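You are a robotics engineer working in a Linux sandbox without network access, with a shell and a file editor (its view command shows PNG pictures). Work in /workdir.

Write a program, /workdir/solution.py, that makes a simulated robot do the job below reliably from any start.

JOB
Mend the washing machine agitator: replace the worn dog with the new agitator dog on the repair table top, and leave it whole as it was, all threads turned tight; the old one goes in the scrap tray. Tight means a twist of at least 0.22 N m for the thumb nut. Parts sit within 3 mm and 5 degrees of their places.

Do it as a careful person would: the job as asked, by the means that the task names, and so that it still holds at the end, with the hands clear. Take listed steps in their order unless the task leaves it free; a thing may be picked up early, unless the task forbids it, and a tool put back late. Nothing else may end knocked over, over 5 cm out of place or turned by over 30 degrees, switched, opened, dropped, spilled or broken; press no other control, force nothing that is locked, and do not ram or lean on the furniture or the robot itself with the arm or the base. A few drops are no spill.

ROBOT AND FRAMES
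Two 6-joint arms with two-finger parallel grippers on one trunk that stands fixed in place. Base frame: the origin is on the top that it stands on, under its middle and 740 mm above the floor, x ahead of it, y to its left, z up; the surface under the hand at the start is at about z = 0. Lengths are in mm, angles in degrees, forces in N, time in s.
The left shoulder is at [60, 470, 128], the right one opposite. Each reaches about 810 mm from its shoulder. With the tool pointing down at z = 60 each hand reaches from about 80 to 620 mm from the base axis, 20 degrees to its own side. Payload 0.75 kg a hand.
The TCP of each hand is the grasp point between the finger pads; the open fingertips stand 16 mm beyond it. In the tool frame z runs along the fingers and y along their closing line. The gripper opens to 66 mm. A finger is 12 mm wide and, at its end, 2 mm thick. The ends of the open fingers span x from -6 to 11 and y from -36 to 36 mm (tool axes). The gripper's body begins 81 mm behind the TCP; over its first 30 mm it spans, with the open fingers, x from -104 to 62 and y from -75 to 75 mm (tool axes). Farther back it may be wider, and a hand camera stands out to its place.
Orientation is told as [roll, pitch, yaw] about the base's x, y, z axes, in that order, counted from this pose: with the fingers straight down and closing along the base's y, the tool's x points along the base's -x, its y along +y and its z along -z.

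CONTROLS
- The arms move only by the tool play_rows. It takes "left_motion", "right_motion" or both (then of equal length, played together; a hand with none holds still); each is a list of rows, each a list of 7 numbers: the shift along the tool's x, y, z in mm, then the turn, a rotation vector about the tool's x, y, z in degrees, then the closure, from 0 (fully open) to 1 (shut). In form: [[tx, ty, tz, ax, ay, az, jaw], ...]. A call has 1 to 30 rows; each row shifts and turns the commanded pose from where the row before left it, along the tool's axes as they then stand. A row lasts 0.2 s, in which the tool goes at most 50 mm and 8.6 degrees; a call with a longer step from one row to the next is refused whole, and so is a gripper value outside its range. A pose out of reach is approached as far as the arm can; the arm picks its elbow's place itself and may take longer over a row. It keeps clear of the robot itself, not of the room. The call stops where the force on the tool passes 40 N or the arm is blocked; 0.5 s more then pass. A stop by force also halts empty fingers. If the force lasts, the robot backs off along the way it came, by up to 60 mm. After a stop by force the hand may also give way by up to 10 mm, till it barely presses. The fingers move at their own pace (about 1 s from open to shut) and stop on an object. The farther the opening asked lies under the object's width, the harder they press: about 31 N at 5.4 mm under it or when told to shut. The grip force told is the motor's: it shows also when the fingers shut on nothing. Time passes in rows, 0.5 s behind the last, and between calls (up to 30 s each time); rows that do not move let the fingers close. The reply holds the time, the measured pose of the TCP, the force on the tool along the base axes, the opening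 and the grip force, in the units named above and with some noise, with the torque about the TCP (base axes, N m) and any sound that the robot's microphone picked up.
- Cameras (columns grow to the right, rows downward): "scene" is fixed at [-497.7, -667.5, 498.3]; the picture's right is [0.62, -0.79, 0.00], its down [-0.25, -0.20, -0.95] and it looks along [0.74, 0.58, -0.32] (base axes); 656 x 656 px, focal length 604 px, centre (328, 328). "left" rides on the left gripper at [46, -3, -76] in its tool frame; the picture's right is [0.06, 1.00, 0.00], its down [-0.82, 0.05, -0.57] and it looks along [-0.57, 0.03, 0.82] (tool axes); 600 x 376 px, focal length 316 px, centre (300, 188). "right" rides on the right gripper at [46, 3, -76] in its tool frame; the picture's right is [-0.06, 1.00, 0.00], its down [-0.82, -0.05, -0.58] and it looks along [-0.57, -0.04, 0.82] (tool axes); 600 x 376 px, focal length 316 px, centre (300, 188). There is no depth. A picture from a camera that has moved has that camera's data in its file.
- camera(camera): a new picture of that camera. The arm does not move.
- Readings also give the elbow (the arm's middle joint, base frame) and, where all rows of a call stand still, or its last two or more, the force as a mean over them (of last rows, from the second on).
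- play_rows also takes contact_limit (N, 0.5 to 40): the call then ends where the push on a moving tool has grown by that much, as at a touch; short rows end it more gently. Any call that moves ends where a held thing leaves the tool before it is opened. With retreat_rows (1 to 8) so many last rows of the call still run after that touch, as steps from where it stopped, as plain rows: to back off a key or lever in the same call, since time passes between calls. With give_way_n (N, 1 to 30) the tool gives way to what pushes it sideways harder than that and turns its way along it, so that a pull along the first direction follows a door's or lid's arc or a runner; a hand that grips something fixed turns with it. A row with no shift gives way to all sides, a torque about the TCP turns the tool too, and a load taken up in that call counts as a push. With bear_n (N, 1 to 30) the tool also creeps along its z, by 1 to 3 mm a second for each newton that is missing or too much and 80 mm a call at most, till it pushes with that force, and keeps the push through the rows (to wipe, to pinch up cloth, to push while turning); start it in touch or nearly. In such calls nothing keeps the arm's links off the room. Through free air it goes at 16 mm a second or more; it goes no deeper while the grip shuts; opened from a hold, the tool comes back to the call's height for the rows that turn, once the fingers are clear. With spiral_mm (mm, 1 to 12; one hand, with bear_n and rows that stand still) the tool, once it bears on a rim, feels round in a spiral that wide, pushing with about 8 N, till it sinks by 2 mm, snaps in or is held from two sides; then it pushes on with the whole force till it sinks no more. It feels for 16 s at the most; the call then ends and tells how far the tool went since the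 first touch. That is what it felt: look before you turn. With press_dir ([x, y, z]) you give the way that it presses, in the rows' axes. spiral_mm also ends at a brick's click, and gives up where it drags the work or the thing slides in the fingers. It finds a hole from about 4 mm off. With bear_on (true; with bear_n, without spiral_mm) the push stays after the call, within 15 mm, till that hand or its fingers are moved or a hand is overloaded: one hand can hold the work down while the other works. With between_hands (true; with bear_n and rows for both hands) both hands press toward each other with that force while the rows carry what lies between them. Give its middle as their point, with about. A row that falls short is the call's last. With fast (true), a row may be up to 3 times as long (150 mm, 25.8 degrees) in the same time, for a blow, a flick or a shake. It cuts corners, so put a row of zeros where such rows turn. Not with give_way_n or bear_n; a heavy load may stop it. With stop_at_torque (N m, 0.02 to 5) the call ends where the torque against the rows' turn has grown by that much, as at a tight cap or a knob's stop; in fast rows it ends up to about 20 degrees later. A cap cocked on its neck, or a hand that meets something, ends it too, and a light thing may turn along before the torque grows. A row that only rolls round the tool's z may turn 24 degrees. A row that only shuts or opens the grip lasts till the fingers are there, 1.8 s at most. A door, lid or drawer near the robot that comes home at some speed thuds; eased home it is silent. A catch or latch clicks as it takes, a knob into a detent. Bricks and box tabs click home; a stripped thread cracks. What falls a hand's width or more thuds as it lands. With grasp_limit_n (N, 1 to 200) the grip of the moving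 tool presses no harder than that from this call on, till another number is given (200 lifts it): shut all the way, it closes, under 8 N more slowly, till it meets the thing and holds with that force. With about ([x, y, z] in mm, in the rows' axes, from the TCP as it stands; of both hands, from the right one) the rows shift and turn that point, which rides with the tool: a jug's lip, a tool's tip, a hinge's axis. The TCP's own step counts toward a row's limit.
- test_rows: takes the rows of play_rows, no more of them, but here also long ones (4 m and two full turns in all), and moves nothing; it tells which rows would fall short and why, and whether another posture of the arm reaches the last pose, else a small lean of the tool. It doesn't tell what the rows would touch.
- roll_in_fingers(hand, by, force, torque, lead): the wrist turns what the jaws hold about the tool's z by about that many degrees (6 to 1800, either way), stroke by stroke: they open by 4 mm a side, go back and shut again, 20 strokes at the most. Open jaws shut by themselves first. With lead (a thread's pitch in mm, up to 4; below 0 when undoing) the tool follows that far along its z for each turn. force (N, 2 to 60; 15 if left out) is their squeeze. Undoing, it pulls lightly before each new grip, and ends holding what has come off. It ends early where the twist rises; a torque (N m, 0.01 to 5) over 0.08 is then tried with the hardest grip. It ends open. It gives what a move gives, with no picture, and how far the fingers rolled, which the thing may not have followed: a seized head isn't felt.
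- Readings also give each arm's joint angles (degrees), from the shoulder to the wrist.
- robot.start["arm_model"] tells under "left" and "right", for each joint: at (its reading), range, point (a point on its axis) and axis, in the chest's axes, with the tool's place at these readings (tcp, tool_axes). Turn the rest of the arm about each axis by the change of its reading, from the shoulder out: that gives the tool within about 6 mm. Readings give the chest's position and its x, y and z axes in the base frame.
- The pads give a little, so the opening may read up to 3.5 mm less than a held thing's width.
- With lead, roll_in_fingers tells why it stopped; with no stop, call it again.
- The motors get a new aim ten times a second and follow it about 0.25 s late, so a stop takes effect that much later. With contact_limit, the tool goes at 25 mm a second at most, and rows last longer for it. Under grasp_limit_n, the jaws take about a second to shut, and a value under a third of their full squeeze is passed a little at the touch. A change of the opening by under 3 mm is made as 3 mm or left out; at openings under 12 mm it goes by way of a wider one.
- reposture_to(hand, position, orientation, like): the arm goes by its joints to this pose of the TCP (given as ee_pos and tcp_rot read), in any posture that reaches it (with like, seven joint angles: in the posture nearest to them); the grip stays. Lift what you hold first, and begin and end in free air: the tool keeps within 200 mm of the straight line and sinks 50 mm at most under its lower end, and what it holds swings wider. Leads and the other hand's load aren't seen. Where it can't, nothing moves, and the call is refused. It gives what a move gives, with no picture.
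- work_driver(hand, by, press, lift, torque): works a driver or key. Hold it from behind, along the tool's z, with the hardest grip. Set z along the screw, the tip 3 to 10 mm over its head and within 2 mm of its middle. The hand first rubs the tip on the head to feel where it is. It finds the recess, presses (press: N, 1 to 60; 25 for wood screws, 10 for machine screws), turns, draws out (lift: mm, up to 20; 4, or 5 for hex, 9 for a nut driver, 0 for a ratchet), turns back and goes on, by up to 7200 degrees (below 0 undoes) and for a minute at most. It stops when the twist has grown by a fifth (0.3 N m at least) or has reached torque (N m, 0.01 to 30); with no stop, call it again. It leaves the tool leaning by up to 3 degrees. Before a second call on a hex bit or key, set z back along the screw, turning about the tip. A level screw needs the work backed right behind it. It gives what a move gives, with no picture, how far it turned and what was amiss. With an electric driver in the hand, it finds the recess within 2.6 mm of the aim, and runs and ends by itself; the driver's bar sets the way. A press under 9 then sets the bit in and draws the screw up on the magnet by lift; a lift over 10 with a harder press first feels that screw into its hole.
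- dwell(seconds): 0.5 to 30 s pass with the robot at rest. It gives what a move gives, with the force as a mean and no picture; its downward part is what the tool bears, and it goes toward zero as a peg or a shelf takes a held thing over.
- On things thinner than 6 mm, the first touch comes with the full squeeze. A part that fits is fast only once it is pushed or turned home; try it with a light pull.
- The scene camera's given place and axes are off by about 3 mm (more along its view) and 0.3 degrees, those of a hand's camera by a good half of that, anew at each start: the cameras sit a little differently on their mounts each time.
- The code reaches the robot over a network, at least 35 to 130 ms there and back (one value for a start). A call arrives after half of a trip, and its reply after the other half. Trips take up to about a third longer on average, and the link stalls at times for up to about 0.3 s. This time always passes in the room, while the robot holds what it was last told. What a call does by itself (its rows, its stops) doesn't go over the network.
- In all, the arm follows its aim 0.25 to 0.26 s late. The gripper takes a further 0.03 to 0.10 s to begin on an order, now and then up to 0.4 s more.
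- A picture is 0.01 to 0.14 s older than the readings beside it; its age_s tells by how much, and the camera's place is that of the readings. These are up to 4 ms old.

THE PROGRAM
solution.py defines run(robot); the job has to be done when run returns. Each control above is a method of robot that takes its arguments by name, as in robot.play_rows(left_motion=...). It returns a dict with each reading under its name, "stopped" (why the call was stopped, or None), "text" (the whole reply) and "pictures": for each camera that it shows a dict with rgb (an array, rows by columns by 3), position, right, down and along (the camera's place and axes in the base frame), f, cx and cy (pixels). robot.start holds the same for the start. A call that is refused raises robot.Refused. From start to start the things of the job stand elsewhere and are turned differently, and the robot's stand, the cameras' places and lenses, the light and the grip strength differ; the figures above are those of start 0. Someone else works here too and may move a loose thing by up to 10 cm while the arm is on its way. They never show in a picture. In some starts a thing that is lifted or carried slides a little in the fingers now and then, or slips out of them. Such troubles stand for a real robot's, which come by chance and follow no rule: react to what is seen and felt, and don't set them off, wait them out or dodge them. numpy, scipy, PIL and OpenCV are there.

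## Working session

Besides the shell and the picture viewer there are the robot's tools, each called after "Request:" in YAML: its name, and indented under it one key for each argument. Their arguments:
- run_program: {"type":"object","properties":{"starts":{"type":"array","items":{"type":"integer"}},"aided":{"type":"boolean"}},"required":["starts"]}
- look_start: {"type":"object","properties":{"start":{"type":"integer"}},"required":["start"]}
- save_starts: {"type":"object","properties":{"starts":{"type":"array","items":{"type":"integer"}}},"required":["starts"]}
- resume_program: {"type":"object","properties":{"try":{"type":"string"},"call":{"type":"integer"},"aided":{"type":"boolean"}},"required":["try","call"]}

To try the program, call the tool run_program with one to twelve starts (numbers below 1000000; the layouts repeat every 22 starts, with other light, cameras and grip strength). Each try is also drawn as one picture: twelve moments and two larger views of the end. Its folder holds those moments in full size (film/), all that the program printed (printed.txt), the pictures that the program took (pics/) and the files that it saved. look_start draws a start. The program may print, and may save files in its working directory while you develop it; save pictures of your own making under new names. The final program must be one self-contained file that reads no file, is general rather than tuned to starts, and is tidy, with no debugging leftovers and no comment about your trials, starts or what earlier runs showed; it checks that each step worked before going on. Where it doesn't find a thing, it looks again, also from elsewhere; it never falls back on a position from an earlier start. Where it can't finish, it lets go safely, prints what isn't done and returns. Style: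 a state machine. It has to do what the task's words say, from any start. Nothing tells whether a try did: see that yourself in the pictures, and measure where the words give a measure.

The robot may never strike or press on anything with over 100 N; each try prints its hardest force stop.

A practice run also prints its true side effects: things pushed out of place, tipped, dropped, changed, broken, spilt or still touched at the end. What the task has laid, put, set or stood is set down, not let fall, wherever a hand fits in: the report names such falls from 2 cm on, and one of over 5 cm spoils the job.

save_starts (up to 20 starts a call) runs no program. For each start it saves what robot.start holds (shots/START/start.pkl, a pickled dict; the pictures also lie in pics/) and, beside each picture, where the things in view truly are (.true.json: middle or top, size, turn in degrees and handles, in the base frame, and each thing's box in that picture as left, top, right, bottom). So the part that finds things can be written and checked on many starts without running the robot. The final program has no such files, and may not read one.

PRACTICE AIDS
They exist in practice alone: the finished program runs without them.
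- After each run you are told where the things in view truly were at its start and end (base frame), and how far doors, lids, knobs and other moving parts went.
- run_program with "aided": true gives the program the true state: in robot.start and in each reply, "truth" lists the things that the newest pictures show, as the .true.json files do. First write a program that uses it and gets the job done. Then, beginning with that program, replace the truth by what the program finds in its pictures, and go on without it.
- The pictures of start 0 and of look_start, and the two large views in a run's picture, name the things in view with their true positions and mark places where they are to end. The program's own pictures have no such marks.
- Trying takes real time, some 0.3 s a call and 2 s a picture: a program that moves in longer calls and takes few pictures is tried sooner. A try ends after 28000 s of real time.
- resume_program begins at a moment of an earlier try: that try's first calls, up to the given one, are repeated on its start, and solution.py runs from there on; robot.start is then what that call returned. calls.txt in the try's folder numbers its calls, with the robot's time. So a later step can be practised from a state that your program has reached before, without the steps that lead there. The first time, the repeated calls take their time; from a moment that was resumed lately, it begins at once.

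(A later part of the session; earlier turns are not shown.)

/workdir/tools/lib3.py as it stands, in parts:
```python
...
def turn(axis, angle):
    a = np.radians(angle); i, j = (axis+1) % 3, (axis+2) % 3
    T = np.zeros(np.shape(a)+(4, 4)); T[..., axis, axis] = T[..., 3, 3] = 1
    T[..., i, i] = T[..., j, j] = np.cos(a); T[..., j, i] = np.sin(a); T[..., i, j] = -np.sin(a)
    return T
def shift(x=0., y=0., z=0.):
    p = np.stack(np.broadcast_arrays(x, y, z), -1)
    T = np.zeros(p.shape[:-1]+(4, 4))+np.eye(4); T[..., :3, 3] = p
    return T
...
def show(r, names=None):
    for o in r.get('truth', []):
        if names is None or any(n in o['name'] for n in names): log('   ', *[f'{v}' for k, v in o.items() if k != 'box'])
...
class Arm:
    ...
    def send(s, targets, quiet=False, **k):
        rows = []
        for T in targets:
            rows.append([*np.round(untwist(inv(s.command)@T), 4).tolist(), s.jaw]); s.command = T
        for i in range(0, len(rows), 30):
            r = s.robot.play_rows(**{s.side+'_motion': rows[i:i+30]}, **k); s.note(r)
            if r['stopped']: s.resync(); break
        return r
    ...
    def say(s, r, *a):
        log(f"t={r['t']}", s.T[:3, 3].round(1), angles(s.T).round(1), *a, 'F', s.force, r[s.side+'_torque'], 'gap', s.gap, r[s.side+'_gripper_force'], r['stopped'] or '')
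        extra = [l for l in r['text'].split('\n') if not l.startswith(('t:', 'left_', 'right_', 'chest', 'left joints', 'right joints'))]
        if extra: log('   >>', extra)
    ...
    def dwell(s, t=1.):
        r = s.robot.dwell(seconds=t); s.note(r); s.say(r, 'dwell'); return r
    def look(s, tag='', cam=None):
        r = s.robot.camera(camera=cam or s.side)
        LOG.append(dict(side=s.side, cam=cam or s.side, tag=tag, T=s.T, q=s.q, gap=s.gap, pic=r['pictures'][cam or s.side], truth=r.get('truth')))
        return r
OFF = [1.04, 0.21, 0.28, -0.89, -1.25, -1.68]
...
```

View /workdir/start0/pics/000_scene.png

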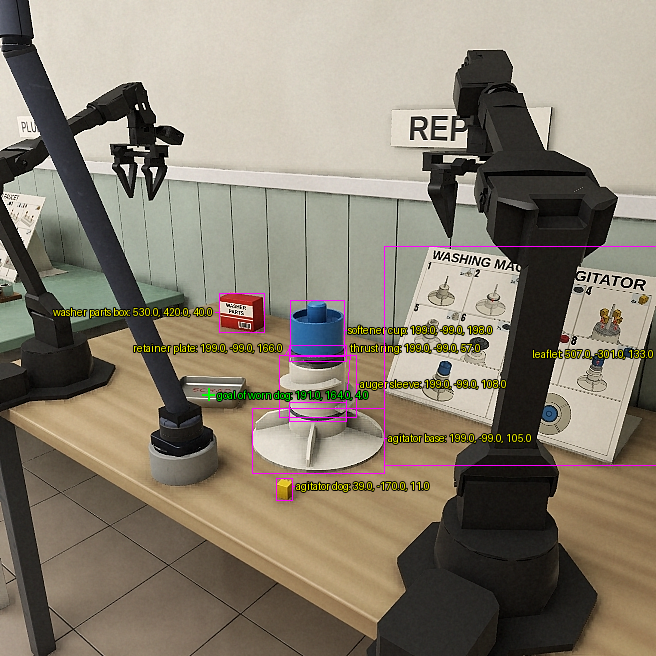

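```bash
cd /workdir && cat tools/e13.py tools/e12.py tools/e3.py tools/s0.py; cat tools/mont.py tools/crop.py; cat tmp/maps.py; cat shots/0/pics/000_scene.true.json | python3 -c "
import json,sys
d=json.load(sys.stdin)
for o in (d if isinstance(d,list) else d.get('things',d)): print(o)"; ls runs/019_start0 runs/019_start0/film; tail -30 runs/019_start0/out.txt
```

```text
def press(h, at, zs, lim=6):
    for z in zs:
        h.go(at(z), 2, relax=False, learn=False)
        if h.force[2] > lim: break
def main(robot):
    h = Arm(robot, 'right', OFF); A = np.array([214, -102.4, 0.])
    at = lambda z, d=(0, 0, 0), y=60: down(A+[0, 0, z]+d, y)
    h.jaw = 0.
    h.go(shift(0, 0, 100)@h.T); h.swing(at(260)); h.swing(down([149, -278, 260], 60))
    h.go(down([149, -278, 130], 60)); h.look('sleeve'); h.go(down([149, -278, 100], 60), 8); h.settle(down([149, -278, 100], 60), 0.8, 3); h.grip(0); h.look('held')
    h.go(down([149, -278, 325], 60)); h.swing(at(325)); h.settle(at(325), 0.8, 3); h.look('held')
    h.go(at(260), 10); h.settle(at(260), 0.6, 3); r = h.look('held'); show(r, ['sleeve', 'base'])
    for d in [(0, 3.5, 0), (-2.5, 0, 0), (0, 0, 0)]:
        log('offset', d)
        h.go(at(238, d), 10); h.settle(at(238, d), 0.6, 4)
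        press(h, lambda z: at(z, d), [232, 226, 220, 214, 210, 206, 202, 190, 175, 165, 161, 158]); r = h.look('held'); show(r, ['sleeve', 'base'])
        if h.T[2, 3] < 165: break
    h.grip(66); h.go(at(235)); r = h.look('sleeve on'); show(r, ['sleeve', 'base']); A[:2] = truth(r, 'agitator base')['centre'][:2]
    h.go(at(260)); P = lambda z: down([319, -483, z], 20)
    h.swing(P(260)); h.jaw = 1-52/66; h.go(P(55)); h.look('retainer'); h.go(P(24), 8); h.settle(P(24), 0.8, 3); h.grip(0); h.look('held')
    h.go(P(260)); h.swing(at(260)); h.settle(at(260), 0.8, 3); h.look('held')
    h.go(at(237), 8); h.settle(at(237), 0.5, 5); r = h.look('held'); show(r, ['ret', 'base'])
    press(h, at, [233, 229, 220, 212, 208, 204, 195, 185, 181, 178]); r = h.look('held'); show(r, ['ret', 'base'])
    h.grip(52); h.go(at(235)); r = h.look('ret on'); show(r, ['ret', 'base']); A[:2] = truth(r, 'agitator base')['centre'][:2]
    h.go(at(260)); P = lambda z: down([301, -262, z], 40)
    h.swing(P(260)); h.jaw = 1-46/66; h.go(P(50)); h.look('nut'); h.go(P(20), 8); h.settle(P(20), 0.6, 4); h.grip(0); h.look('held')
    h.go(P(260)); h.swing(at(260)); h.look('held')
    h.go(at(233), 8); h.settle(at(233), 0.5, 5); r = h.look('held'); show(r, ['nut', 'base'])
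    press(h, at, [229, 225, 215, 208, 205, 203, 201]); r = h.look('held'); show(r, ['nut', 'base'])
def main(robot):
    h = Arm(robot, 'right', OFF); A = np.array([202.6, -98.8, 0.])
    u = lambda a: np.array([np.cos(np.radians(a)), np.sin(np.radians(a)), 0])
    h.swing(down(A+[0, 0, 240], -11))
    yaw = 169.; D = A+28*u(yaw)
    at = lambda z, d=0: down(D+[0, 0, z]+d, yaw-180)
    h.jaw = 1-32/66
    h.go(at(165)); h.settle(at(165)); r = h.look('worn'); show(r, ['worn', 'base'])
    h.go(at(137), 8); h.settle(at(137)); h.look('worn')
    h.grip(0); h.look('held'); h.go(at(146), 3); h.settle(at(146)); r = h.look('held'); show(r, ['worn', 'base'])
    for d in [0*u(0), 0.7*u(yaw), -0.7*u(yaw), 0.7*u(yaw+90), -0.7*u(yaw+90), 1.4*u(yaw), -1.4*u(yaw), 1.4*u(yaw+90), -1.4*u(yaw+90)]:
        log('offset', d)
        h.settle(at(144.5, d))
        for z in (142, 139.5, 137, 135): 
            h.go(at(z, d), 1.5, relax=False, learn=False)
            if h.force[2] > 6: break
        r = h.look('held'); show(r, ['worn', 'base'])
        h.go(shift(0, 0, 145-h.T[2, 3])@h.T, 3)
    h.go(at(175)); h.look('held'); h.go(at(240)); h.look('held')
    P = np.array([330, -130, 0.]); h.swing(down(P+[0, 0, 240], 0)); h.go(down(P+[0, 0, 35], 0)); h.look('held'); h.go(down(P+[0, 0, 24], 0), 3); h.grip(35)
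    h.go(down(P+[0, 0, 60], 0)); r = h.look('worn table'); show(r, ['worn']); h.go(down(P+[0, 0, 240], 0))
    h.swing(at(240)); h.look('pocket'); h.go(at(165)); h.look('pocket'); h.go(at(145)); h.look('pocket'); h.go(at(145, -20*u(yaw))); h.look('pocket'); h.go(at(145, 20*u(yaw))); h.look('pocket'); h.go(at(240))
    for y in (40, 80, -60):
        h.swing(down(D+[0, 0, 240], y)); h.go(down(D-10*u(y)+[0, 0, 160], y)); h.look('pocket'); h.go(down(D+[0, 0, 240], y))
def run(robot):
    A = np.array(truth(robot.start, 'agitator base')['centre']); A[2] = 0
    side = 'left' if A[1] > 0 else 'right'
    a = Arm(robot, side)
    sh = np.array([60, 470 if side == 'left' else -470, 0])
    az = np.degrees(np.arctan2(*(A-sh)[1::-1]))
    rng = np.random.default_rng(1)
    n = 0
    for k in range(4000):
        yaw = az + rng.uniform(-100, 100); pit = rng.uniform(-25, 20); rol = rng.uniform(-15, 15)
        u = np.array([np.cos(np.radians(yaw)), np.sin(np.radians(yaw)), 0])
        p = A - u*rng.uniform(10, 140) + [rng.uniform(-20, 20), rng.uniform(-20, 20), rng.uniform(275, 330)]
        R = rpy(rol, pit, yaw)
        C = p + R@[46, 0, -76]; d = A+[0, 0, 120]-C
        if d@R@[-0.57, 0, 0.82]/np.linalg.norm(d) < np.cos(np.radians(14)): continue
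        q = a.kin.ik(pose(p, R), a.q)
        if q is None or (q < a.kin.rng[:, 0]+6).any() or (q > a.kin.rng[:, 1]-6).any() or q[2] < 25 or q[0] > 73: continue
        q0 = a.kin.ik(pose(a.cp, a.cR), a.q); rows = []
        m = int(np.abs(q-q0).max()/6)+2
        for t in np.linspace(0, 1, m+1)[1:]:
            T = a.kin.fk(q0+(q-q0)*t); rows += a.rows(T[:3, 3], T[:3, :3], 45, 8.4)
        a.say(a.play(rows+[[0]*7]*2)); a.look(); n += 1
        if n >= 30: break
    save(robot)
MODEL = {'left': {'at': [-0.04, -16.51, 0.0, 81.73, -0.11, 115.76, -0.21], 'range': [[-175.0, 175.0], [-104.0, 70.0], [0.0, 0.0], [2.0, 178.0], [-175.0, 175.0], [-105.0, 126.0], [-175.0, 175.0]], 'point': [[60.0, 470.0, -48.0], [60.0, 470.0, 0.0], [60.0, 470.0, 0.0], [31.8, 470.0, 304.6], [213.4, 470.1, 388.4], [304.2, 470.2, 430.3], [302.4, 470.3, 325.6]], 'axis': [[0.0, 0.0, -1.0], [-0.0007, 1.0, 0.0], [0.0, 0.0, 0.0], [-0.0007, 1.0, 0.0], [-0.9079, -0.0006, -0.4192], [-0.0015, 1.0, 0.0017], [0.017, -0.0017, 0.9999]], 'slides': [False, False, False, False, False, False, False], 'tcp': [300.9, 470.5, 230.6], 'tool_axes': [[-0.9999, 0.0014, 0.0162], [0.0014, 1.0, 0.0017], [-0.0162, 0.0017, -0.9999]]}, 'right': {'at': [35.38, -13.68, 0.0, 77.92, 0.05, 116.76, 35.3], 'range': [[-175.0, 175.0], [-104.0, 70.0], [0.0, 0.0], [2.0, 178.0], [-175.0, 175.0], [-105.0, 126.0], [-175.0, 175.0]], 'point': [[60.0, -470.0, -48.0], [60.0, -470.0, 0.0], [60.0, -470.0, 0.0], [49.3, -477.6, 305.6], [196.2, -373.3, 392.5], [269.6, -321.1, 436.0], [268.1, -322.1, 331.3]], 'axis': [[0.0, 0.0, 1.0], [-0.5791, 0.8153, 0.0], [0.0, 0.0, 0.0], [-0.5791, 0.8153, 0.0], [0.7343, 0.5215, 0.4346], [-0.5794, 0.8151, 0.0008], [-0.0148, -0.0095, -0.9998]], 'slides': [False, False, False, False, False, False, False], 'tcp': [266.7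, -323.0, 236.3], 'tool_axes': [[-0.9999, -0.001, 0.014], [-0.0011, 1.0, -0.0095], [-0.014, -0.0095, -0.9999]]}}
OFF = [1.04, 0.11, 0.4, -0.89, -1.31, -1.64]
import sys, glob, numpy as np
from PIL import Image, ImageDraw
# mont.py out cols scale files...
out, cols, sc = sys.argv[1], int(sys.argv[2]), float(sys.argv[3])
fs = sys.argv[4:]
ims = []
for f in fs:
    im = Image.open(f).convert('RGB')
    if im.size == (600, 376) and not __import__('os').environ.get('NOROT'): im = im.rotate(180)
    im = im.resize((int(im.width*sc), int(im.height*sc)), Image.LANCZOS)
    ImageDraw.Draw(im).text((4, 4), '/'.join(f.split('/')[-3::2]), fill=(255, 0, 255))
    ims.append(im)
w = max(i.width for i in ims); h = max(i.height for i in ims)
M = Image.new('RGB', (w*cols, h*((len(ims)+cols-1)//cols)))
for k, im in enumerate(ims): M.paste(im, (k % cols*w, k//cols*h))
M.save(out)
import sys, os, numpy as np
from PIL import Image, ImageDraw
# crop.py out cols scale x0 y0 x1 y1 files...   (box in the upright = 180deg-turned hand picture)
out, cols, sc = sys.argv[1], int(sys.argv[2]), float(sys.argv[3]); box = tuple(map(int, sys.argv[4:8]))
ims = []
for f in sys.argv[8:]:
    im = Image.open(f).convert('RGB')
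    if im.size == (600, 376): im = im.rotate(180)
    im = im.crop(box)
    g = float(os.environ.get('GAMMA', 1))
    im = Image.fromarray((255*(np.asarray(im)/255.)**g).astype('uint8'))
    im = im.resize((int(im.width*sc), int(im.height*sc)), Image.BICUBIC)
    ImageDraw.Draw(im).text((4, 4), f.split('/')[-1], fill=(255, 0, 255)); ims.append(im)
w, h = ims[0].size
M = Image.new('RGB', (w*cols, h*((len(ims)+cols-1)//cols)))
for k, im in enumerate(ims): M.paste(im, (k % cols*w, k//cols*h))
M.save(out)
import json, glob, numpy as np, cv2
ims=[]
L={}
for s in range(22):
    th={}
    for c in ['scene','left','right']:
        for o in json.load(open(f'shots/{s}/pics/000_{c}.true.json'))['things']: th[o['name']]=o
    L[s]=th
    im=np.full((330,480,3),255,'uint8'); k=0.3
    P=lambda x,y:(int(240-y*k),int(290-x*k))
    for sy in (1,-1):
        cv2.circle(im,P(60,470*sy),int(100*k),(90,90,90),-1)
        a=np.radians(np.linspace(-62,75.5,40)); 
        pts=[P(60,470*sy)]+[P(60+590*np.cos(t),470*sy-sy*590*np.sin(t)) for t in a]
        cv2.polylines(im,[np.array(pts)],True,(200,200,200))
        pts=[P(60+460*np.cos(t),470*sy-sy*460*np.sin(t)) for t in a]
        cv2.polylines(im,[np.array(pts)],False,(200,230,200))
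    cv2.circle(im,P(0,0),int(45*k),(90,90,90),-1)
    for n,col in [('agitator base',(200,100,0)),('agitator dog',(0,180,220)),('scrap tray',(120,120,120)),('scrap',(120,120,120)),('leaflet',(0,150,0)),('washer parts box',(0,0,220))]:
        if n not in th: continue
        o=th[n]; c=o.get('centre') or o.get('top'); 
        if n=='agitator base': cv2.circle(im,P(*c[:2]),int(110*k),col,2); continue
        w,h=o['size'][:2]; t=np.radians(o['yaw']); R=np.array([[np.cos(t),-np.sin(t)],[np.sin(t),np.cos(t)]])
        pts=[P(*(np.array(c[:2])+R@np.array([a*w/2,b*h/2]))) for a,b in[(1,1),(1,-1),(-1,-1),(-1,1)]]
        cv2.polylines(im,[np.array(pts)],True,col,2)
    cv2.putText(im,str(s),(5,20),0,0.7,(0,0,0),2); cv2.rectangle(im,(0,0),(479,329),(0,0,0)); ims.append(im)
    print(s, {n:(o.get('centre') or o.get('top'))[:2]+[o['yaw']] for n,o in th.items() if n in('agitator base','agitator dog','scrap tray','leaflet','washer parts box')}, [n for n in th if n not in('agitator base','agitator dog','scrap tray','leaflet','washer parts box','scrap','thrust ring','auger sleeve','retainer plate','softener cup')])
ims+= [ims[0]*0]*2
cv2.imwrite('tmp/m.png',np.vstack([np.hstack(ims[i:i+4]) for i in range(0,24,4)]))
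{'name': 'agitator base', 'centre': [199.0, -99.0, 105.0], 'size': [220.0, 220.0, 210.0], 'yaw': -104.0, 'tilt': 0, 'foot_top_z': [0.0, 210.0], 'box': [252, 408, 384, 473]}
{'name': 'thrust ring', 'centre': [199.0, -99.0, 57.0], 'size': [96.0, 96.0, 5.0], 'yaw': -104.0, 'tilt': 0, 'foot_top_z': [55.0, 60.0], 'box': [289, 402, 346, 421]}
{'name': 'agitator dog', 'centre': [39.0, -170.0, 11.0], 'size': [16.0, 18.0, 22.0], 'yaw': 13.0, 'tilt': 0, 'foot_top_z': [0.0, 22.0], 'box': [276, 478, 292, 500]}
{'name': 'auger sleeve', 'centre': [199.0, -99.0, 108.0], 'size': [124.0, 124.0, 96.0], 'yaw': -104.0, 'tilt': 0, 'foot_top_z': [60.0, 156.0], 'box': [279, 355, 356, 417]}
{'name': 'retainer plate', 'centre': [199.0, -99.0, 166.0], 'size': [90.0, 90.0, 20.0], 'yaw': -104.0, 'tilt': 0, 'foot_top_z': [156.0, 176.0], 'box': [289, 345, 346, 361]}
{'name': 'softener cup', 'centre': [199.0, -99.0, 198.0], 'size': [84.0, 84.0, 73.0], 'yaw': -104.0, 'tilt': 0, 'foot_top_z': [161.0, 234.0], 'box': [290, 300, 344, 356]}
{'name': 'scrap', 'top': [191.0, 164.0, 4.0], 'size': [124.0, 94.0], 'yaw': -56.0}
{'name': 'leaflet', 'centre': [507.0, -301.0, 133.0], 'size': [420.0, 193.0, 265.0], 'yaw': -91.0, 'tilt': 0, 'foot_top_z': [0.0, 265.0], 'box': [384, 246, 656, 465]}
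{'name': 'washer parts box', 'centre': [530.0, 420.0, 40.0], 'size': [100.0, 50.0, 80.0], 'yaw': -78.0, 'tilt': 0, 'foot_top_z': [0.0, 80.0], 'box': [219, 293, 264, 332]}
runs/019_start0:
calls.txt
film
film.png
log.pkl
out.txt
pics
printed.txt
solution.py

runs/019_start0/film:
00_735s.png
01_774s.png
02_774s.png
03_820s.png
04_820s.png
05_864s.png
06_864s.png
07_916s.png
08_916s.png
09_965s.png
10_965s.png
11_1005s.png
t=973.5 [ 215.7 -102.5  197.9] [   0.4   -0.3 -142.5] grip F [-0.2  0.3  0. ] [-0.34, -0.28, -0.09] gap 32.5 30.7 
t=974.3 [ 215.7 -102.5  197.9] [   0.3   -0.2 -142.5] err [ 0.   -0.    1.21] dq [-0.02 -0.11 -0.09  0.03  0.06 -0.02] F [1.6 4.4 7.4] [-0.27, 0.03, -0.02] gap 32.5 31.2 
t=980.9 [ 214.1 -101.8  196.9] [ -0.2  -0.1 -82.1] spin 151.1 F [-1.  -0.1  0.1] [0.1, 0.26, 0.12] gap 32.5 31.0 
    agitator base [216.0, -105.0, 105.0] [220.0, 220.0, 210.0] -104.0 0 [0.0, 210.0]
    retainer plate [216.0, -105.0, 165.0] [90.0, 90.0, 20.0] -113.0 1 [155.0, 176.0]
    thumb nut [216.0, -105.0, 185.0] [34.0, 34.0, 18.0] -48.0 0 [176.0, 194.0]
t=982.0 [ 215.1 -102.7  196.7] [  0.1  -0.4 -82.5] grip F [-0.1 -1.  -0.2] [0.07, 0.05, 0.05] gap 46.4 0.0 
t=985.8 [ 214.7 -102.9  196.5] [   0.4   -0.3 -142. ] spin -149.0 F [-1.3 -0.3 -0.1] [-0.08, 0.01, -0.07] gap 46.4 0.0 
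t=987.2 [ 215.  -101.9  196.3] [   0.1   -0.  -141.9] err [0.75 0.32 0.33] dq [-0.05  0.14 -0.25 -0.06  0.16 -0.15] F [ 1.4  1.5 -0.1] [-0.03, 0.03, 0.04] gap 46.4 0.0 
t=988.6 [ 214.8 -102.4  196.5] [   0.2   -0.2 -142.3] settled 1 [ 0.46 -0.18  0.52 -0.26  0.07 -0.3 ] F [0.1 0.9 0.3] [0.04, 0.04, 0.08] gap 46.4 0.2 
t=989.6 [ 214.3 -103.5  196.4] [   0.4   -0.4 -142.3] grip F [0.5 0.1 0.4] [-0.11, -0.18, 0.0] gap 32.7 31.0 
t=990.4 [ 214.4 -103.5  196.4] [   0.3   -0.3 -142.3] err [0.1  0.   1.21] dq [-0.03 -0.1  -0.1   0.03  0.06 -0.03] F [2.6 5.2 6.6] [-0.26, -0.02, 0.02] gap 32.7 31.2 
t=996.2 [ 213.7 -103.9  196.1] [-0.4  0.4 23.6] spin 45.3 F [-0.5 -1.9 -0.4] [0.26, -0.05, -0.24] gap 32.7 30.4 stopped in row 17 (right hand): the torque grew by the amount asked; the commanded pose is now the measured one
   >> ['stopped in row 17 (right hand): the torque grew by the amount asked; the commanded pose is now the measured one']
    agitator base [216.0, -105.0, 105.0] [220.0, 220.0, 210.0] -104.0 0 [0.0, 210.0]
    retainer plate [216.0, -105.0, 165.0] [90.0, 90.0, 20.0] -114.0 0 [155.0, 175.0]
    thumb nut [216.0, -105.0, 184.0] [34.0, 34.0, 18.0] 119.0 0 [175.0, 193.0]
t=997.1 [ 213.7 -103.9  196.1] [-0.4  0.4 23.9] spin 45.0 F [ 0.6 -0.5 -0.7] [0.12, 0.04, 0.0] gap 32.7 30.4 
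t=997.9 [ 213.7 -103.9  196.1] [-0.4  0.4 23.4] spin 45.5 F [-0.6 -0.9 -1.1] [0.21, 0.03, 0.28] gap 32.7 31.1 
t=998.7 [ 213.7 -103.9  196.1] [-0.4  0.4 22.3] spin 46.6 F [ 0.4 -1.7  0.3] [0.22, 0.08, 0.26] gap 32.7 31.1 
t=999.5 [ 213.7 -103.9  196. ] [-0.4  0.4 21.3] spin 47.6 F [ 0.9 -1.7  0.7] [0.32, 0.07, 0.23] gap 32.7 31.2 
t=1000.4 [ 213.7 -103.9  196.1] [-0.4  0.4 20.2] spin 48.7 F [ 0.4 -2.3  0.3] [0.31, 0.07, 0.24] gap 32.7 30.6 
t=1001.1 [ 213.7 -103.9  196.1] [-0.5  0.4 19.4] spin 49.5 F [ 0.  -0.8 -0.2] [0.29, 0.15, 0.28] gap 32.7 31.2 
t=1002.0 [ 213.5 -103.9  196.1] [-0.5  0.4 18.2] spin 50.8 F [-2.1 -3.   0.7] [0.02, -0.1, 0.17] gap 32.5 31.0 
t=1002.8 [ 213.4 -103.9  196.1] [-0.4  0.4 17.4] spin 51.6 F [-1.1 -3.6 -0.3] [0.04, -0.08, 0.29] gap 32.5 30.9 
t=1003.6 [ 213.4 -103.9  196.1] [-0.5  0.4 16.3] spin 52.7 F [-2.1 -4.1  0.3] [0.07, -0.09, 0.22] gap 32.5 31.0 
t=1004.4 [ 213.2 -103.9  196.1] [-0.5  0.4 15.4] spin 53.6 F [-1.4 -2.8 -0.3] [0.01, -0.08, 0.21] gap 32.3 31.2 
    agitator base [216.0, -105.0, 105.0] [220.0, 220.0, 210.0] -104.0 0 [0.0, 210.0]
    retainer plate [216.0, -105.0, 165.0] [90.0, 90.0, 20.0] -117.0 0 [155.0, 175.0]
    thumb nut [216.0, -105.0, 184.0] [34.0, 34.0, 18.0] 113.0 0 [175.0, 193.0]
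```

```bash
cd /workdir && tail -5 runs/019_start0/calls.txt | cut -c1-200; cat > tools/e15.py <<'EOF'
def spin(h, by, dz=0., step=20, **k):
    n = int(np.ceil(abs(by)/step)); r = h.send([h.command@shift(z=dz*i/n)@turn(2, by*i/n) for i in range(1, n+1)], **k); h.say(r, 'spin', round(h.q[5], 1)); return r
def main(robot):
    h = Arm(robot, 'right', OFF)
    for i in range(14):
        spin(h, 5., step=2.5); h.dwell(0.7)
        r = h.look(); show(r, ['nut', 'ret', 'base'])
EOF
cat tools/lib3.py tools/e15.py > solution.py
```

```text
507 1002.0 s play_rows
508 1002.8 s play_rows
509 1003.6 s play_rows
510 1004.4 s play_rows
511 1004.5 s camera
```

Request:
resume_program:
  try: "019_start0"
  call: 511
  aided: true

```text
start 0: the program ran to its end; ended at 1038 s after 42 calls; force stops 0; side effects: ag nut is still touched; picture: runs/020_start0/film.png
truly, at the start (base frame, mm): agitator base middle [199.0, -99.0, 105.0], turned -104.0 degrees; thrust ring middle [199.0, -99.0, 57.0], turned -104.0 degrees; agitator dog middle [39.0, -170.0, 11.0], turned 13.0 degrees; auger sleeve middle [199.0, -99.0, 108.0], turned -104.0 degrees; retainer plate middle [199.0, -99.0, 166.0], turned -104.0 degrees; softener cup middle [199.0, -99.0, 198.0], turned -104.0 degrees; scrap top [191.0, 164.0, 4.0], turned -56.0 degrees; leaflet middle [507.0, -301.0, 133.0], turned -91.0 degrees; washer parts box middle [530.0, 420.0, 40.0], turned -78.0 degrees
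truly, at the end (base frame, mm): agitator base middle [215.0, -105.0, 105.0], turned -138.0 degrees; thrust ring middle [215.0, -105.0, 58.0], turned -138.0 degrees; dog carrier middle [215.0, -105.0, 113.0], turned -139.0 degrees; agitator dog middle [195.0, -124.0, 123.0], turned -141.0 degrees; agitator dog middle [233.0, -126.0, 123.0], turned -50.0 degrees; agitator dog middle [39.0, -170.0, 11.0], turned 13.0 degrees; auger sleeve middle [62.0, -254.0, 48.0], turned -102.0 degrees; retainer plate middle [215.0, -105.0, 165.0], turned -160.0 degrees; thumb nut middle [215.0, -105.0, 184.0], turned 51.0 degrees; softener cup middle [215.0, -390.0, 37.0], turned -133.0 degrees; worn dog middle [331.0, -132.0, 11.0], turned 179.0 degrees; scrap top [191.0, 164.0, 4.0], turned -56.0 degrees; scrap tray middle [191.0, 164.0, 11.0], turned -56.0 degrees; leaflet middle [507.0, -301.0, 133.0], turned -91.0 degrees; washer parts box middle [530.0, 420.0, 40.0], turned -78.0 degrees
```

```bash
cd /workdir && cut -c1-170 runs/020_start0/out.txt; cat runs/020_start0/printed.txt
```

```text
t=1005.5 [ 212.9 -103.7  195.9] [-0.6  0.5 10.2] spin 58.8 F [0.7 0.9 2.1] [0.06, 0.18, 0.32] gap 32.1 30.8 
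t=1006.8 [ 212.9 -103.7  195.9] [-0.6  0.5  9.9] dwell F [1.6 0.  1.3] [0.2, 0.22, 0.13] gap 32.1 31.3 
    agitator base [216.0, -105.0, 105.0] [220.0, 220.0, 210.0] -104.0 0 [0.0, 210.0]
    retainer plate [216.0, -105.0, 165.0] [90.0, 90.0, 20.0] -117.0 0 [155.0, 175.0]
    thumb nut [216.0, -105.0, 184.0] [34.0, 34.0, 18.0] 110.0 0 [175.0, 193.0]
t=1007.9 [ 212.9 -103.7  195.8] [-0.6  0.4  5.7] spin 63.3 F [-1.  -2.6  0.4] [0.22, 0.02, 0.36] gap 31.9 30.9 
t=1009.2 [ 212.9 -103.6  195.9] [-0.6  0.4  5.3] dwell F [-0.6 -2.9 -0.3] [0.41, 0.03, 0.2] gap 31.9 31.1 
    agitator base [216.0, -105.0, 105.0] [220.0, 220.0, 210.0] -104.0 0 [0.0, 210.0]
    retainer plate [216.0, -105.0, 165.0] [90.0, 90.0, 20.0] -118.0 0 [155.0, 175.0]
    thumb nut [216.0, -105.0, 184.0] [34.0, 34.0, 18.0] 105.0 0 [175.0, 193.0]
t=1010.3 [ 213.2 -103.5  195.8] [-0.6  0.3  0.7] spin 68.3 F [ 0.4 -0.2  0.2] [0.19, 0.07, 0.36] gap 31.9 31.5 
t=1011.6 [ 213.2 -103.5  195.8] [-0.6  0.3  0.3] dwell F [-0.5 -2.6  0.8] [0.36, 0.05, 0.18] gap 31.9 30.9 
    agitator base [216.0, -105.0, 105.0] [220.0, 220.0, 210.0] -104.0 0 [0.0, 210.0]
    retainer plate [216.0, -105.0, 165.0] [90.0, 90.0, 20.0] -119.0 0 [155.0, 175.0]
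    thumb nut [216.0, -105.0, 184.0] [34.0, 34.0, 18.0] 102.0 0 [175.0, 193.0]
t=1012.7 [ 213.2 -103.5  195.8] [-0.6  0.2 -4.2] spin 73.2 F [ 0.6 -0.1  0. ] [0.21, 0.02, 0.41] gap 31.9 31.0 
t=1014.0 [ 213.2 -103.5  195.8] [-0.6  0.2 -4.6] dwell F [-0.3 -0.9 -0.4] [0.39, 0.04, 0.22] gap 31.9 30.5 
    agitator base [215.0, -105.0, 105.0] [220.0, 220.0, 210.0] -105.0 0 [0.0, 210.0]
    retainer plate [215.0, -105.0, 165.0] [90.0, 90.0, 20.0] -120.0 0 [155.0, 175.0]
    thumb nut [215.0, -105.0, 184.0] [34.0, 34.0, 18.0] 98.0 0 [175.0, 193.0]
t=1015.1 [ 212.9 -103.6  195.8] [-0.7  0.3 -9.1] spin 78.1 F [ 0.9 -0.2 -0.1] [0.2, 0.01, 0.44] gap 31.9 30.5 
t=1016.4 [ 212.9 -103.6  195.8] [-0.7  0.3 -9.6] dwell F [ 0.   0.  -0.7] [0.2, 0.0, 0.21] gap 31.9 31.0 
    agitator base [215.0, -105.0, 105.0] [220.0, 220.0, 210.0] -108.0 0 [0.0, 210.0]
    retainer plate [215.0, -105.0, 165.0] [90.0, 90.0, 20.0] -124.0 0 [155.0, 175.0]
    thumb nut [215.0, -105.0, 184.0] [34.0, 34.0, 18.0] 93.0 0 [175.0, 193.0]
t=1017.5 [ 213.  -103.4  195.8] [ -0.7   0.1 -14.1] spin 83.1 F [ 0.1 -0.8 -0.3] [0.04, -0.01, 0.55] gap 31.9 31.0 
t=1018.8 [ 213.  -103.4  195.8] [ -0.6   0.1 -14.7] dwell F [-0.4 -0.4  1.6] [-0.03, 0.0, 0.26] gap 31.9 31.3 
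    agitator base [215.0, -105.0, 105.0] [220.0, 220.0, 210.0] -108.0 0 [0.0, 210.0]
    retainer plate [215.0, -105.0, 165.0] [90.0, 90.0, 20.0] -125.0 0 [155.0, 175.0]
    thumb nut [215.0, -105.0, 184.0] [34.0, 34.0, 18.0] 89.0 0 [175.0, 193.0]
t=1020.0 [ 213.  -103.3  195.8] [ -0.6   0.1 -18.8] spin 87.8 F [0.6 0.3 0.4] [0.01, 0.02, 0.46] gap 31.9 31.5 
t=1021.2 [ 213.  -103.3  195.8] [ -0.7   0.1 -19.3] dwell F [-0.5  0.3  0.8] [-0.01, -0.01, 0.23] gap 31.9 31.4 
    agitator base [215.0, -105.0, 105.0] [220.0, 220.0, 210.0] -111.0 0 [0.0, 210.0]
    retainer plate [215.0, -105.0, 165.0] [90.0, 90.0, 20.0] -128.0 0 [155.0, 175.0]
    thumb nut [215.0, -105.0, 184.0] [34.0, 34.0, 18.0] 85.0 0 [175.0, 193.0]
t=1022.4 [ 212.7 -103.4  195.8] [ -0.7   0.1 -24.2] spin 93.2 F [ 0.4 -3.1 -0.1] [0.18, -0.08, 0.38] gap 31.9 30.9 
t=1023.6 [ 212.7 -103.4  195.8] [ -0.7   0.1 -24.6] dwell F [-0.3 -2.3 -0.7] [0.24, -0.06, 0.2] gap 31.9 31.0 
    agitator base [215.0, -105.0, 105.0] [220.0, 220.0, 210.0] -115.0 0 [0.0, 210.0]
    retainer plate [215.0, -105.0, 165.0] [90.0, 90.0, 20.0] -133.0 0 [155.0, 175.0]
    thumb nut [215.0, -105.0, 184.0] [34.0, 34.0, 18.0] 80.0 0 [175.0, 193.0]
t=1024.8 [ 212.5 -103.4  196. ] [ -0.7   0.  -29.1] spin 98.2 F [-0.4 -2.2 -0.3] [0.19, -0.11, 0.41] gap 31.9 30.4 
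t=1026.1 [ 212.5 -103.4  196. ] [ -0.7   0.  -29.5] dwell F [-1.3 -2.9 -0.6] [0.21, -0.09, 0.29] gap 31.9 30.7 
    agitator base [214.0, -105.0, 105.0] [220.0, 220.0, 210.0] -119.0 0 [0.0, 210.0]
    retainer plate [214.0, -105.0, 165.0] [90.0, 90.0, 20.0] -137.0 0 [155.0, 175.0]
    thumb nut [214.0, -105.0, 184.0] [34.0, 34.0, 18.0] 75.0 0 [175.0, 193.0]
t=1027.2 [ 212.9 -102.7  195.7] [ -0.6  -0.1 -34.3] spin 103.4 F [1.1 1.6 0. ] [0.05, 0.01, 0.48] gap 31.9 31.0 
t=1028.5 [ 212.9 -102.7  195.7] [ -0.6  -0.2 -34.8] dwell F [0.5 1.4 0.1] [-0.04, 0.02, 0.25] gap 31.9 31.1 
    agitator base [215.0, -104.0, 105.0] [220.0, 220.0, 210.0] -123.0 0 [0.0, 210.0]
    retainer plate [215.0, -104.0, 165.0] [90.0, 90.0, 20.0] -142.0 0 [155.0, 175.0]
    thumb nut [215.0, -104.0, 184.0] [34.0, 34.0, 18.0] 70.0 0 [175.0, 193.0]
t=1029.6 [ 213.  -102.6  195.7] [ -0.5  -0.2 -38.8] spin 107.9 F [0.6 0.2 0.6] [0.03, 0.0, 0.54] gap 31.9 31.5 
t=1030.9 [ 213.  -102.6  195.7] [ -0.5  -0.2 -39.4] dwell F [-0.9 -0.4 -0.6] [0.02, 0.01, 0.31] gap 31.9 30.6 
    agitator base [215.0, -104.0, 105.0] [220.0, 220.0, 210.0] -126.0 0 [0.0, 210.0]
    retainer plate [215.0, -104.0, 165.0] [90.0, 90.0, 20.0] -146.0 0 [155.0, 175.0]
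    thumb nut [215.0, -104.0, 184.0] [34.0, 34.0, 18.0] 66.0 0 [175.0, 193.0]
t=1032.0 [ 213.1 -102.6  195.7] [ -0.5  -0.2 -44.4] spin 113.5 F [1.3 1.  2. ] [0.0, 0.09, 0.49] gap 31.9 30.7 
t=1033.3 [ 213.1 -102.6  195.7] [ -0.5  -0.3 -44.8] dwell F [1.5 1.9 1.6] [-0.11, 0.08, 0.28] gap 31.9 31.0 
    agitator base [215.0, -104.0, 105.0] [220.0, 220.0, 210.0] -130.0 0 [0.0, 210.0]
    retainer plate [215.0, -104.0, 165.0] [90.0, 90.0, 20.0] -151.0 0 [155.0, 175.0]
    thumb nut [215.0, -104.0, 184.0] [34.0, 34.0, 18.0] 60.0 0 [175.0, 193.0]
t=1034.4 [ 213.2 -102.5  195.7] [ -0.3  -0.3 -48.8] spin 118.0 F [2.1 2.7 2.5] [-0.05, 0.06, 0.49] gap 31.9 30.9 
t=1035.7 [ 213.2 -102.5  195.7] [ -0.3  -0.3 -49.3] dwell F [0.7 1.9 2.4] [-0.16, 0.07, 0.29] gap 31.9 31.2 
    agitator base [215.0, -104.0, 105.0] [220.0, 220.0, 210.0] -134.0 0 [0.0, 210.0]
    retainer plate [215.0, -104.0, 165.0] [90.0, 90.0, 20.0] -155.0 0 [155.0, 175.0]
    thumb nut [215.0, -104.0, 184.0] [34.0, 34.0, 18.0] 56.0 0 [175.0, 193.0]
t=1036.8 [ 213.2 -102.7  195.7] [ -0.3  -0.4 -54.4] spin 123.6 F [-0.1 -1.3 -0.1] [0.02, -0.01, 0.44] gap 31.9 31.1 
t=1038.1 [ 213.2 -102.7  195.7] [ -0.3  -0.4 -54.8] dwell F [0.5 0.2 0.4] [0.04, 0.0, 0.23] gap 31.9 30.9 
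    agitator base [215.0, -105.0, 105.0] [220.0, 220.0, 210.0] -138.0 0 [0.0, 210.0]
    retainer plate [215.0, -105.0, 165.0] [90.0, 90.0, 20.0] -160.0 0 [155.0, 175.0]
    thumb nut [215.0, -105.0, 184.0] [34.0, 34.0, 18.0] 51.0 0 [175.0, 193.0]
```

```bash
cd /workdir && cat tools/e4.py; cat runs/007_start21/printed.txt | cut -c1-400 | head -60; ls runs/007_start21 runs/006_start7; cat runs/006_start7/printed.txt | cut -c1-300 | head -30
```

```text
def run(robot):
    out = open('out.txt', 'w')
    a = Arm(robot, 'right')
    def test(p, R, name):
        row = [*(a.cR.T@(np.array(p)-a.cp)), *rotvec(a.cR.T@R), 0]
        r = robot.test_rows(right_motion=[[float(v) for v in row]])
        print(name, p, a.kin.ik(pose(p, R), a.q), r['text'], [k for k in r if k not in ('text', 'stopped', 'pictures')], file=out)
    for z in (330, 200, 60):
      for rad in (240, 330):
        for az in (70, 78, 85, 96, 110):
            test([round(60+rad*np.cos(np.radians(az))), round(-470+rad*np.sin(np.radians(az))), z], rpy(0, 0, az), f'az{az}')
    for az in (-70, -80, -90, -120):
            test([round(60+rad*np.cos(np.radians(az))), round(-470+rad*np.sin(np.radians(az))), 300], rpy(0, 0, az), f'az{az}')
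    test([36, -238, 260], rpy(0, 0, 0), 'ag')
    test([36, -238, 260], rpy(0, 0, 170), 'ag')
runs/006_start7:
calls.txt
film
film.png
log.pkl
pics
printed.txt
solution.py

runs/007_start21:
calls.txt
film
film.png
out.txt
pics
printed.txt
solution.py
t=3.0 cmd [136.4  328.2  312.25] [ -7.12  13.51 -55.9 ] err [ 2.5  -3.2  -0.65] [ 0.03 -0.59  0.78] F [ 3.2 -2.   2.8] [-0.02, -0.07, 0.13] gap 66.0 0.0 None
t=4.9 cmd [176.37 320.37 310.48] [ -9.45   1.49 -71.3 ] err [-1.27 -0.67 -1.68] [ 0.34 -0.04  0.09] F [-0.5 -1.8  0.6] [0.1, 0.05, 0.06] gap 66.0 0.1 None
t=6.7 cmd [188.39 290.71 308.77] [ -7.32  -1.4  -87.2 ] err [-0.49  2.69 -2.07] [0.09 0.09 0.7 ] F [-1.2  3.1 -3.1] [0.04, 0.12, 0.03] gap 66.0 0.0 None
t=8.4 cmd [213.14 352.19 287.46] [  9.61  -0.44 -90.62] err [0.56 0.11 0.64] [ 0.04 -0.29  0.22] F [ 2.3 -0.6  1.9] [0.05, 0.06, -0.04] gap 66.0 0.1 None
t=10.5 cmd [217.63 283.91 302.59] [   0.32   14.1  -108.58] err [-0.13  1.89 -1.29] [ 0.36 -0.2   0.66] F [-1.7  3.3 -3.4] [-0.08, -0.02, 0.06] gap 66.0 0.1 None
t=14.5 cmd [124.38 244.39 313.37] [  0.57 -13.81   4.92] err [23.72  8.81 -3.57] [  7.07   5.01 -28.82] F [ 0.8 -2.4  3.4] [-0.01, -0.02, -0.09] gap 66.0 0.0 None
   >> ["left hand out of reach, approached as far as the arm can: row 16 (row 16: the arm would meet the robot's body; short by 5.0 mm and 6.0 degrees)"]
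t=17.4 cmd [155.85 299.65 281.66] [  6.8   -7.2  -43.74] err [43.85 -9.65 -0.86] [  6.78   5.17 -28.65] F [-0.1 -3.   3.3] [0.06, 0.01, 0.1] gap 66.0 0.0 None
t=19.9 cmd [178.39 237.95 278.67] [ 5.74  5.5  -9.73] err [ 12.61  -7.75 -10.67] [  7.12   5.15 -28.63] F [-1.2  3.5 -3. ] [-0.03, -0.06, -0.09] gap 66.0 0.1 None
t=21.5 cmd [131.67 229.07 304.06] [ 7.53 10.84 -4.39] err [17.63 10.43 -9.86] [  7.52   5.47 -28.75] F [ 0.6 -0.5 -3. ] [-0.11, -0.01, -0.06] gap 66.0 0.1 None
t=23.4 cmd [172.8  272.65 318.37] [ -4.36  10.07 -24.69] err [ 29.9  -17.25  -7.37] [  7.08   5.12 -28.64] F [-2.9  3.  -3.1] [0.02, -0.06, 0.08] gap 66.0 0.1 None
t=27.5 cmd [226.53 279.49 305.31] [   7.89   -0.53 -110.1 ] err [ 27.57 -44.29 -14.11] [  7.26   5.18 -28.5 ] F [ 1.7 -3.8  2.4] [0.07, 0.02, 0.1] gap 66.0 0.0 None
t=32.6 cmd [113.72 247.56 284.53] [7.71 9.8  5.19] err [28.38 16.64 -2.63] [  6.86   5.18 -28.99] F [ 2.6 -4.2  1.5] [-0.12, -0.08, -0.05] gap 66.0 0.1 None
t=34.8 cmd [163.54 241.5  306.11] [  6.51 -13.12  -7.99] err [ 18.96  -8.4  -11.11] [  7.22   5.44 -28.32] F [-0.6 -3.3  1.1] [0.07, 0.08, 0.1] gap 66.0 0.0 None
t=39.3 cmd [211.79 270.19 303.49] [  -9.88   -3.11 -105.89] err [ 23.91 -33.49 -11.69] [  7.01   5.41 -28.66] F [-3.8  4.  -3.5] [-0.08, -0.03, 0.06] gap 66.0 0.0 None
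t=41.7 cmd [203.08 306.25 311.46] [  3.08   6.76 -75.61] err [ 46.52 -36.95  -8.26] [  6.86   5.69 -28.71] F [ 5.2 -3.8  3.2] [0.06, 0.07, -0.06] gap 66.0 0.0 None
t=43.2 cmd [176.35 342.7  278.29] [ -6.07   1.31 -81.41] err [ 64.55 -26.1   -0.89] [  7.04   5.27 -28.67] F [ 2.1 -3.7  2.5] [0.08, 0.01, 0.12] gap 66.0 0.0 None
t=44.9 cmd [200.26 272.34 304.92] [  3.96   7.89 -94.01] err [ 25.64 -27.64 -11.32] [  7.23   5.45 -28.67] F [-2.1  4.9 -2.9] [0.07, 0.1, -0.04] gap 66.0 0.0 None
t=47.2 cmd [160.56 318.86 291.55] [  6.79   2.6  -64.29] err [ 54.14 -17.66  -1.45] [  7.22   5.35 -29.5 ] F [ 2.2 -4.   3.3] [0.02, 0.1, -0.07] gap 66.0 0.1 None
t=50.4 cmd [216.85 290.37 318.73] [  -4.32   -8.9  -116.22] err [ 33.45 -41.47 -11.33] [  7.13   5.35 -28.72] F [-4.3  3.3 -4.4] [-0.02, -0.08, 0.09] gap 66.0 0.0 None
t=54.9 cmd [149.01 272.5  297.52] [  5.19   8.73 -16.48] err [36.39 -4.3  -4.82] [  6.94   5.13 -28.82] F [ 2.7 -3.8  2.1] [-0.07, -0.04, -0.06] gap 66.0 0.1 None
t=59.6 cmd [219.75 282.75 288.28] [  -5.74   -0.35 -121.11] err [ 27.15 -35.65 -11.38] [  7.14   5.36 -28.99] F [-2.9  3.8 -3.1] [0.04, -0.01, 0.11] gap 66.0 0.1 None
t=64.4 cmd [ 97.09 267.69 313.11] [ -7.02   0.77 -17.36] err [40.91 18.81  1.89] [  7.18   4.86 -28.97] F [ 2.8 -2.4  1.3] [-0.07, -0.05, -0.07] gap 66.0 0.0 None
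t=68.9 cmd [214.79 308.19 292.55] [  -6.24    7.01 -114.01] err [ 39.61 -38.09  -8.25] [  7.02   5.46 -28.93] F [-3.8  3.  -3.2] [0.01, 0.05, 0.06] gap 66.0 0.0 None
t=74.5 cmd [130.28 224.17 317.34] [ 3.87  3.76 13.53] err [15.62  9.13 -9.54] [  7.83   5.3  -29.23] F [ 1.6 -1.2 -1.2] [0.07, 0.02, -0.06] gap 66.0 0.1 None
```

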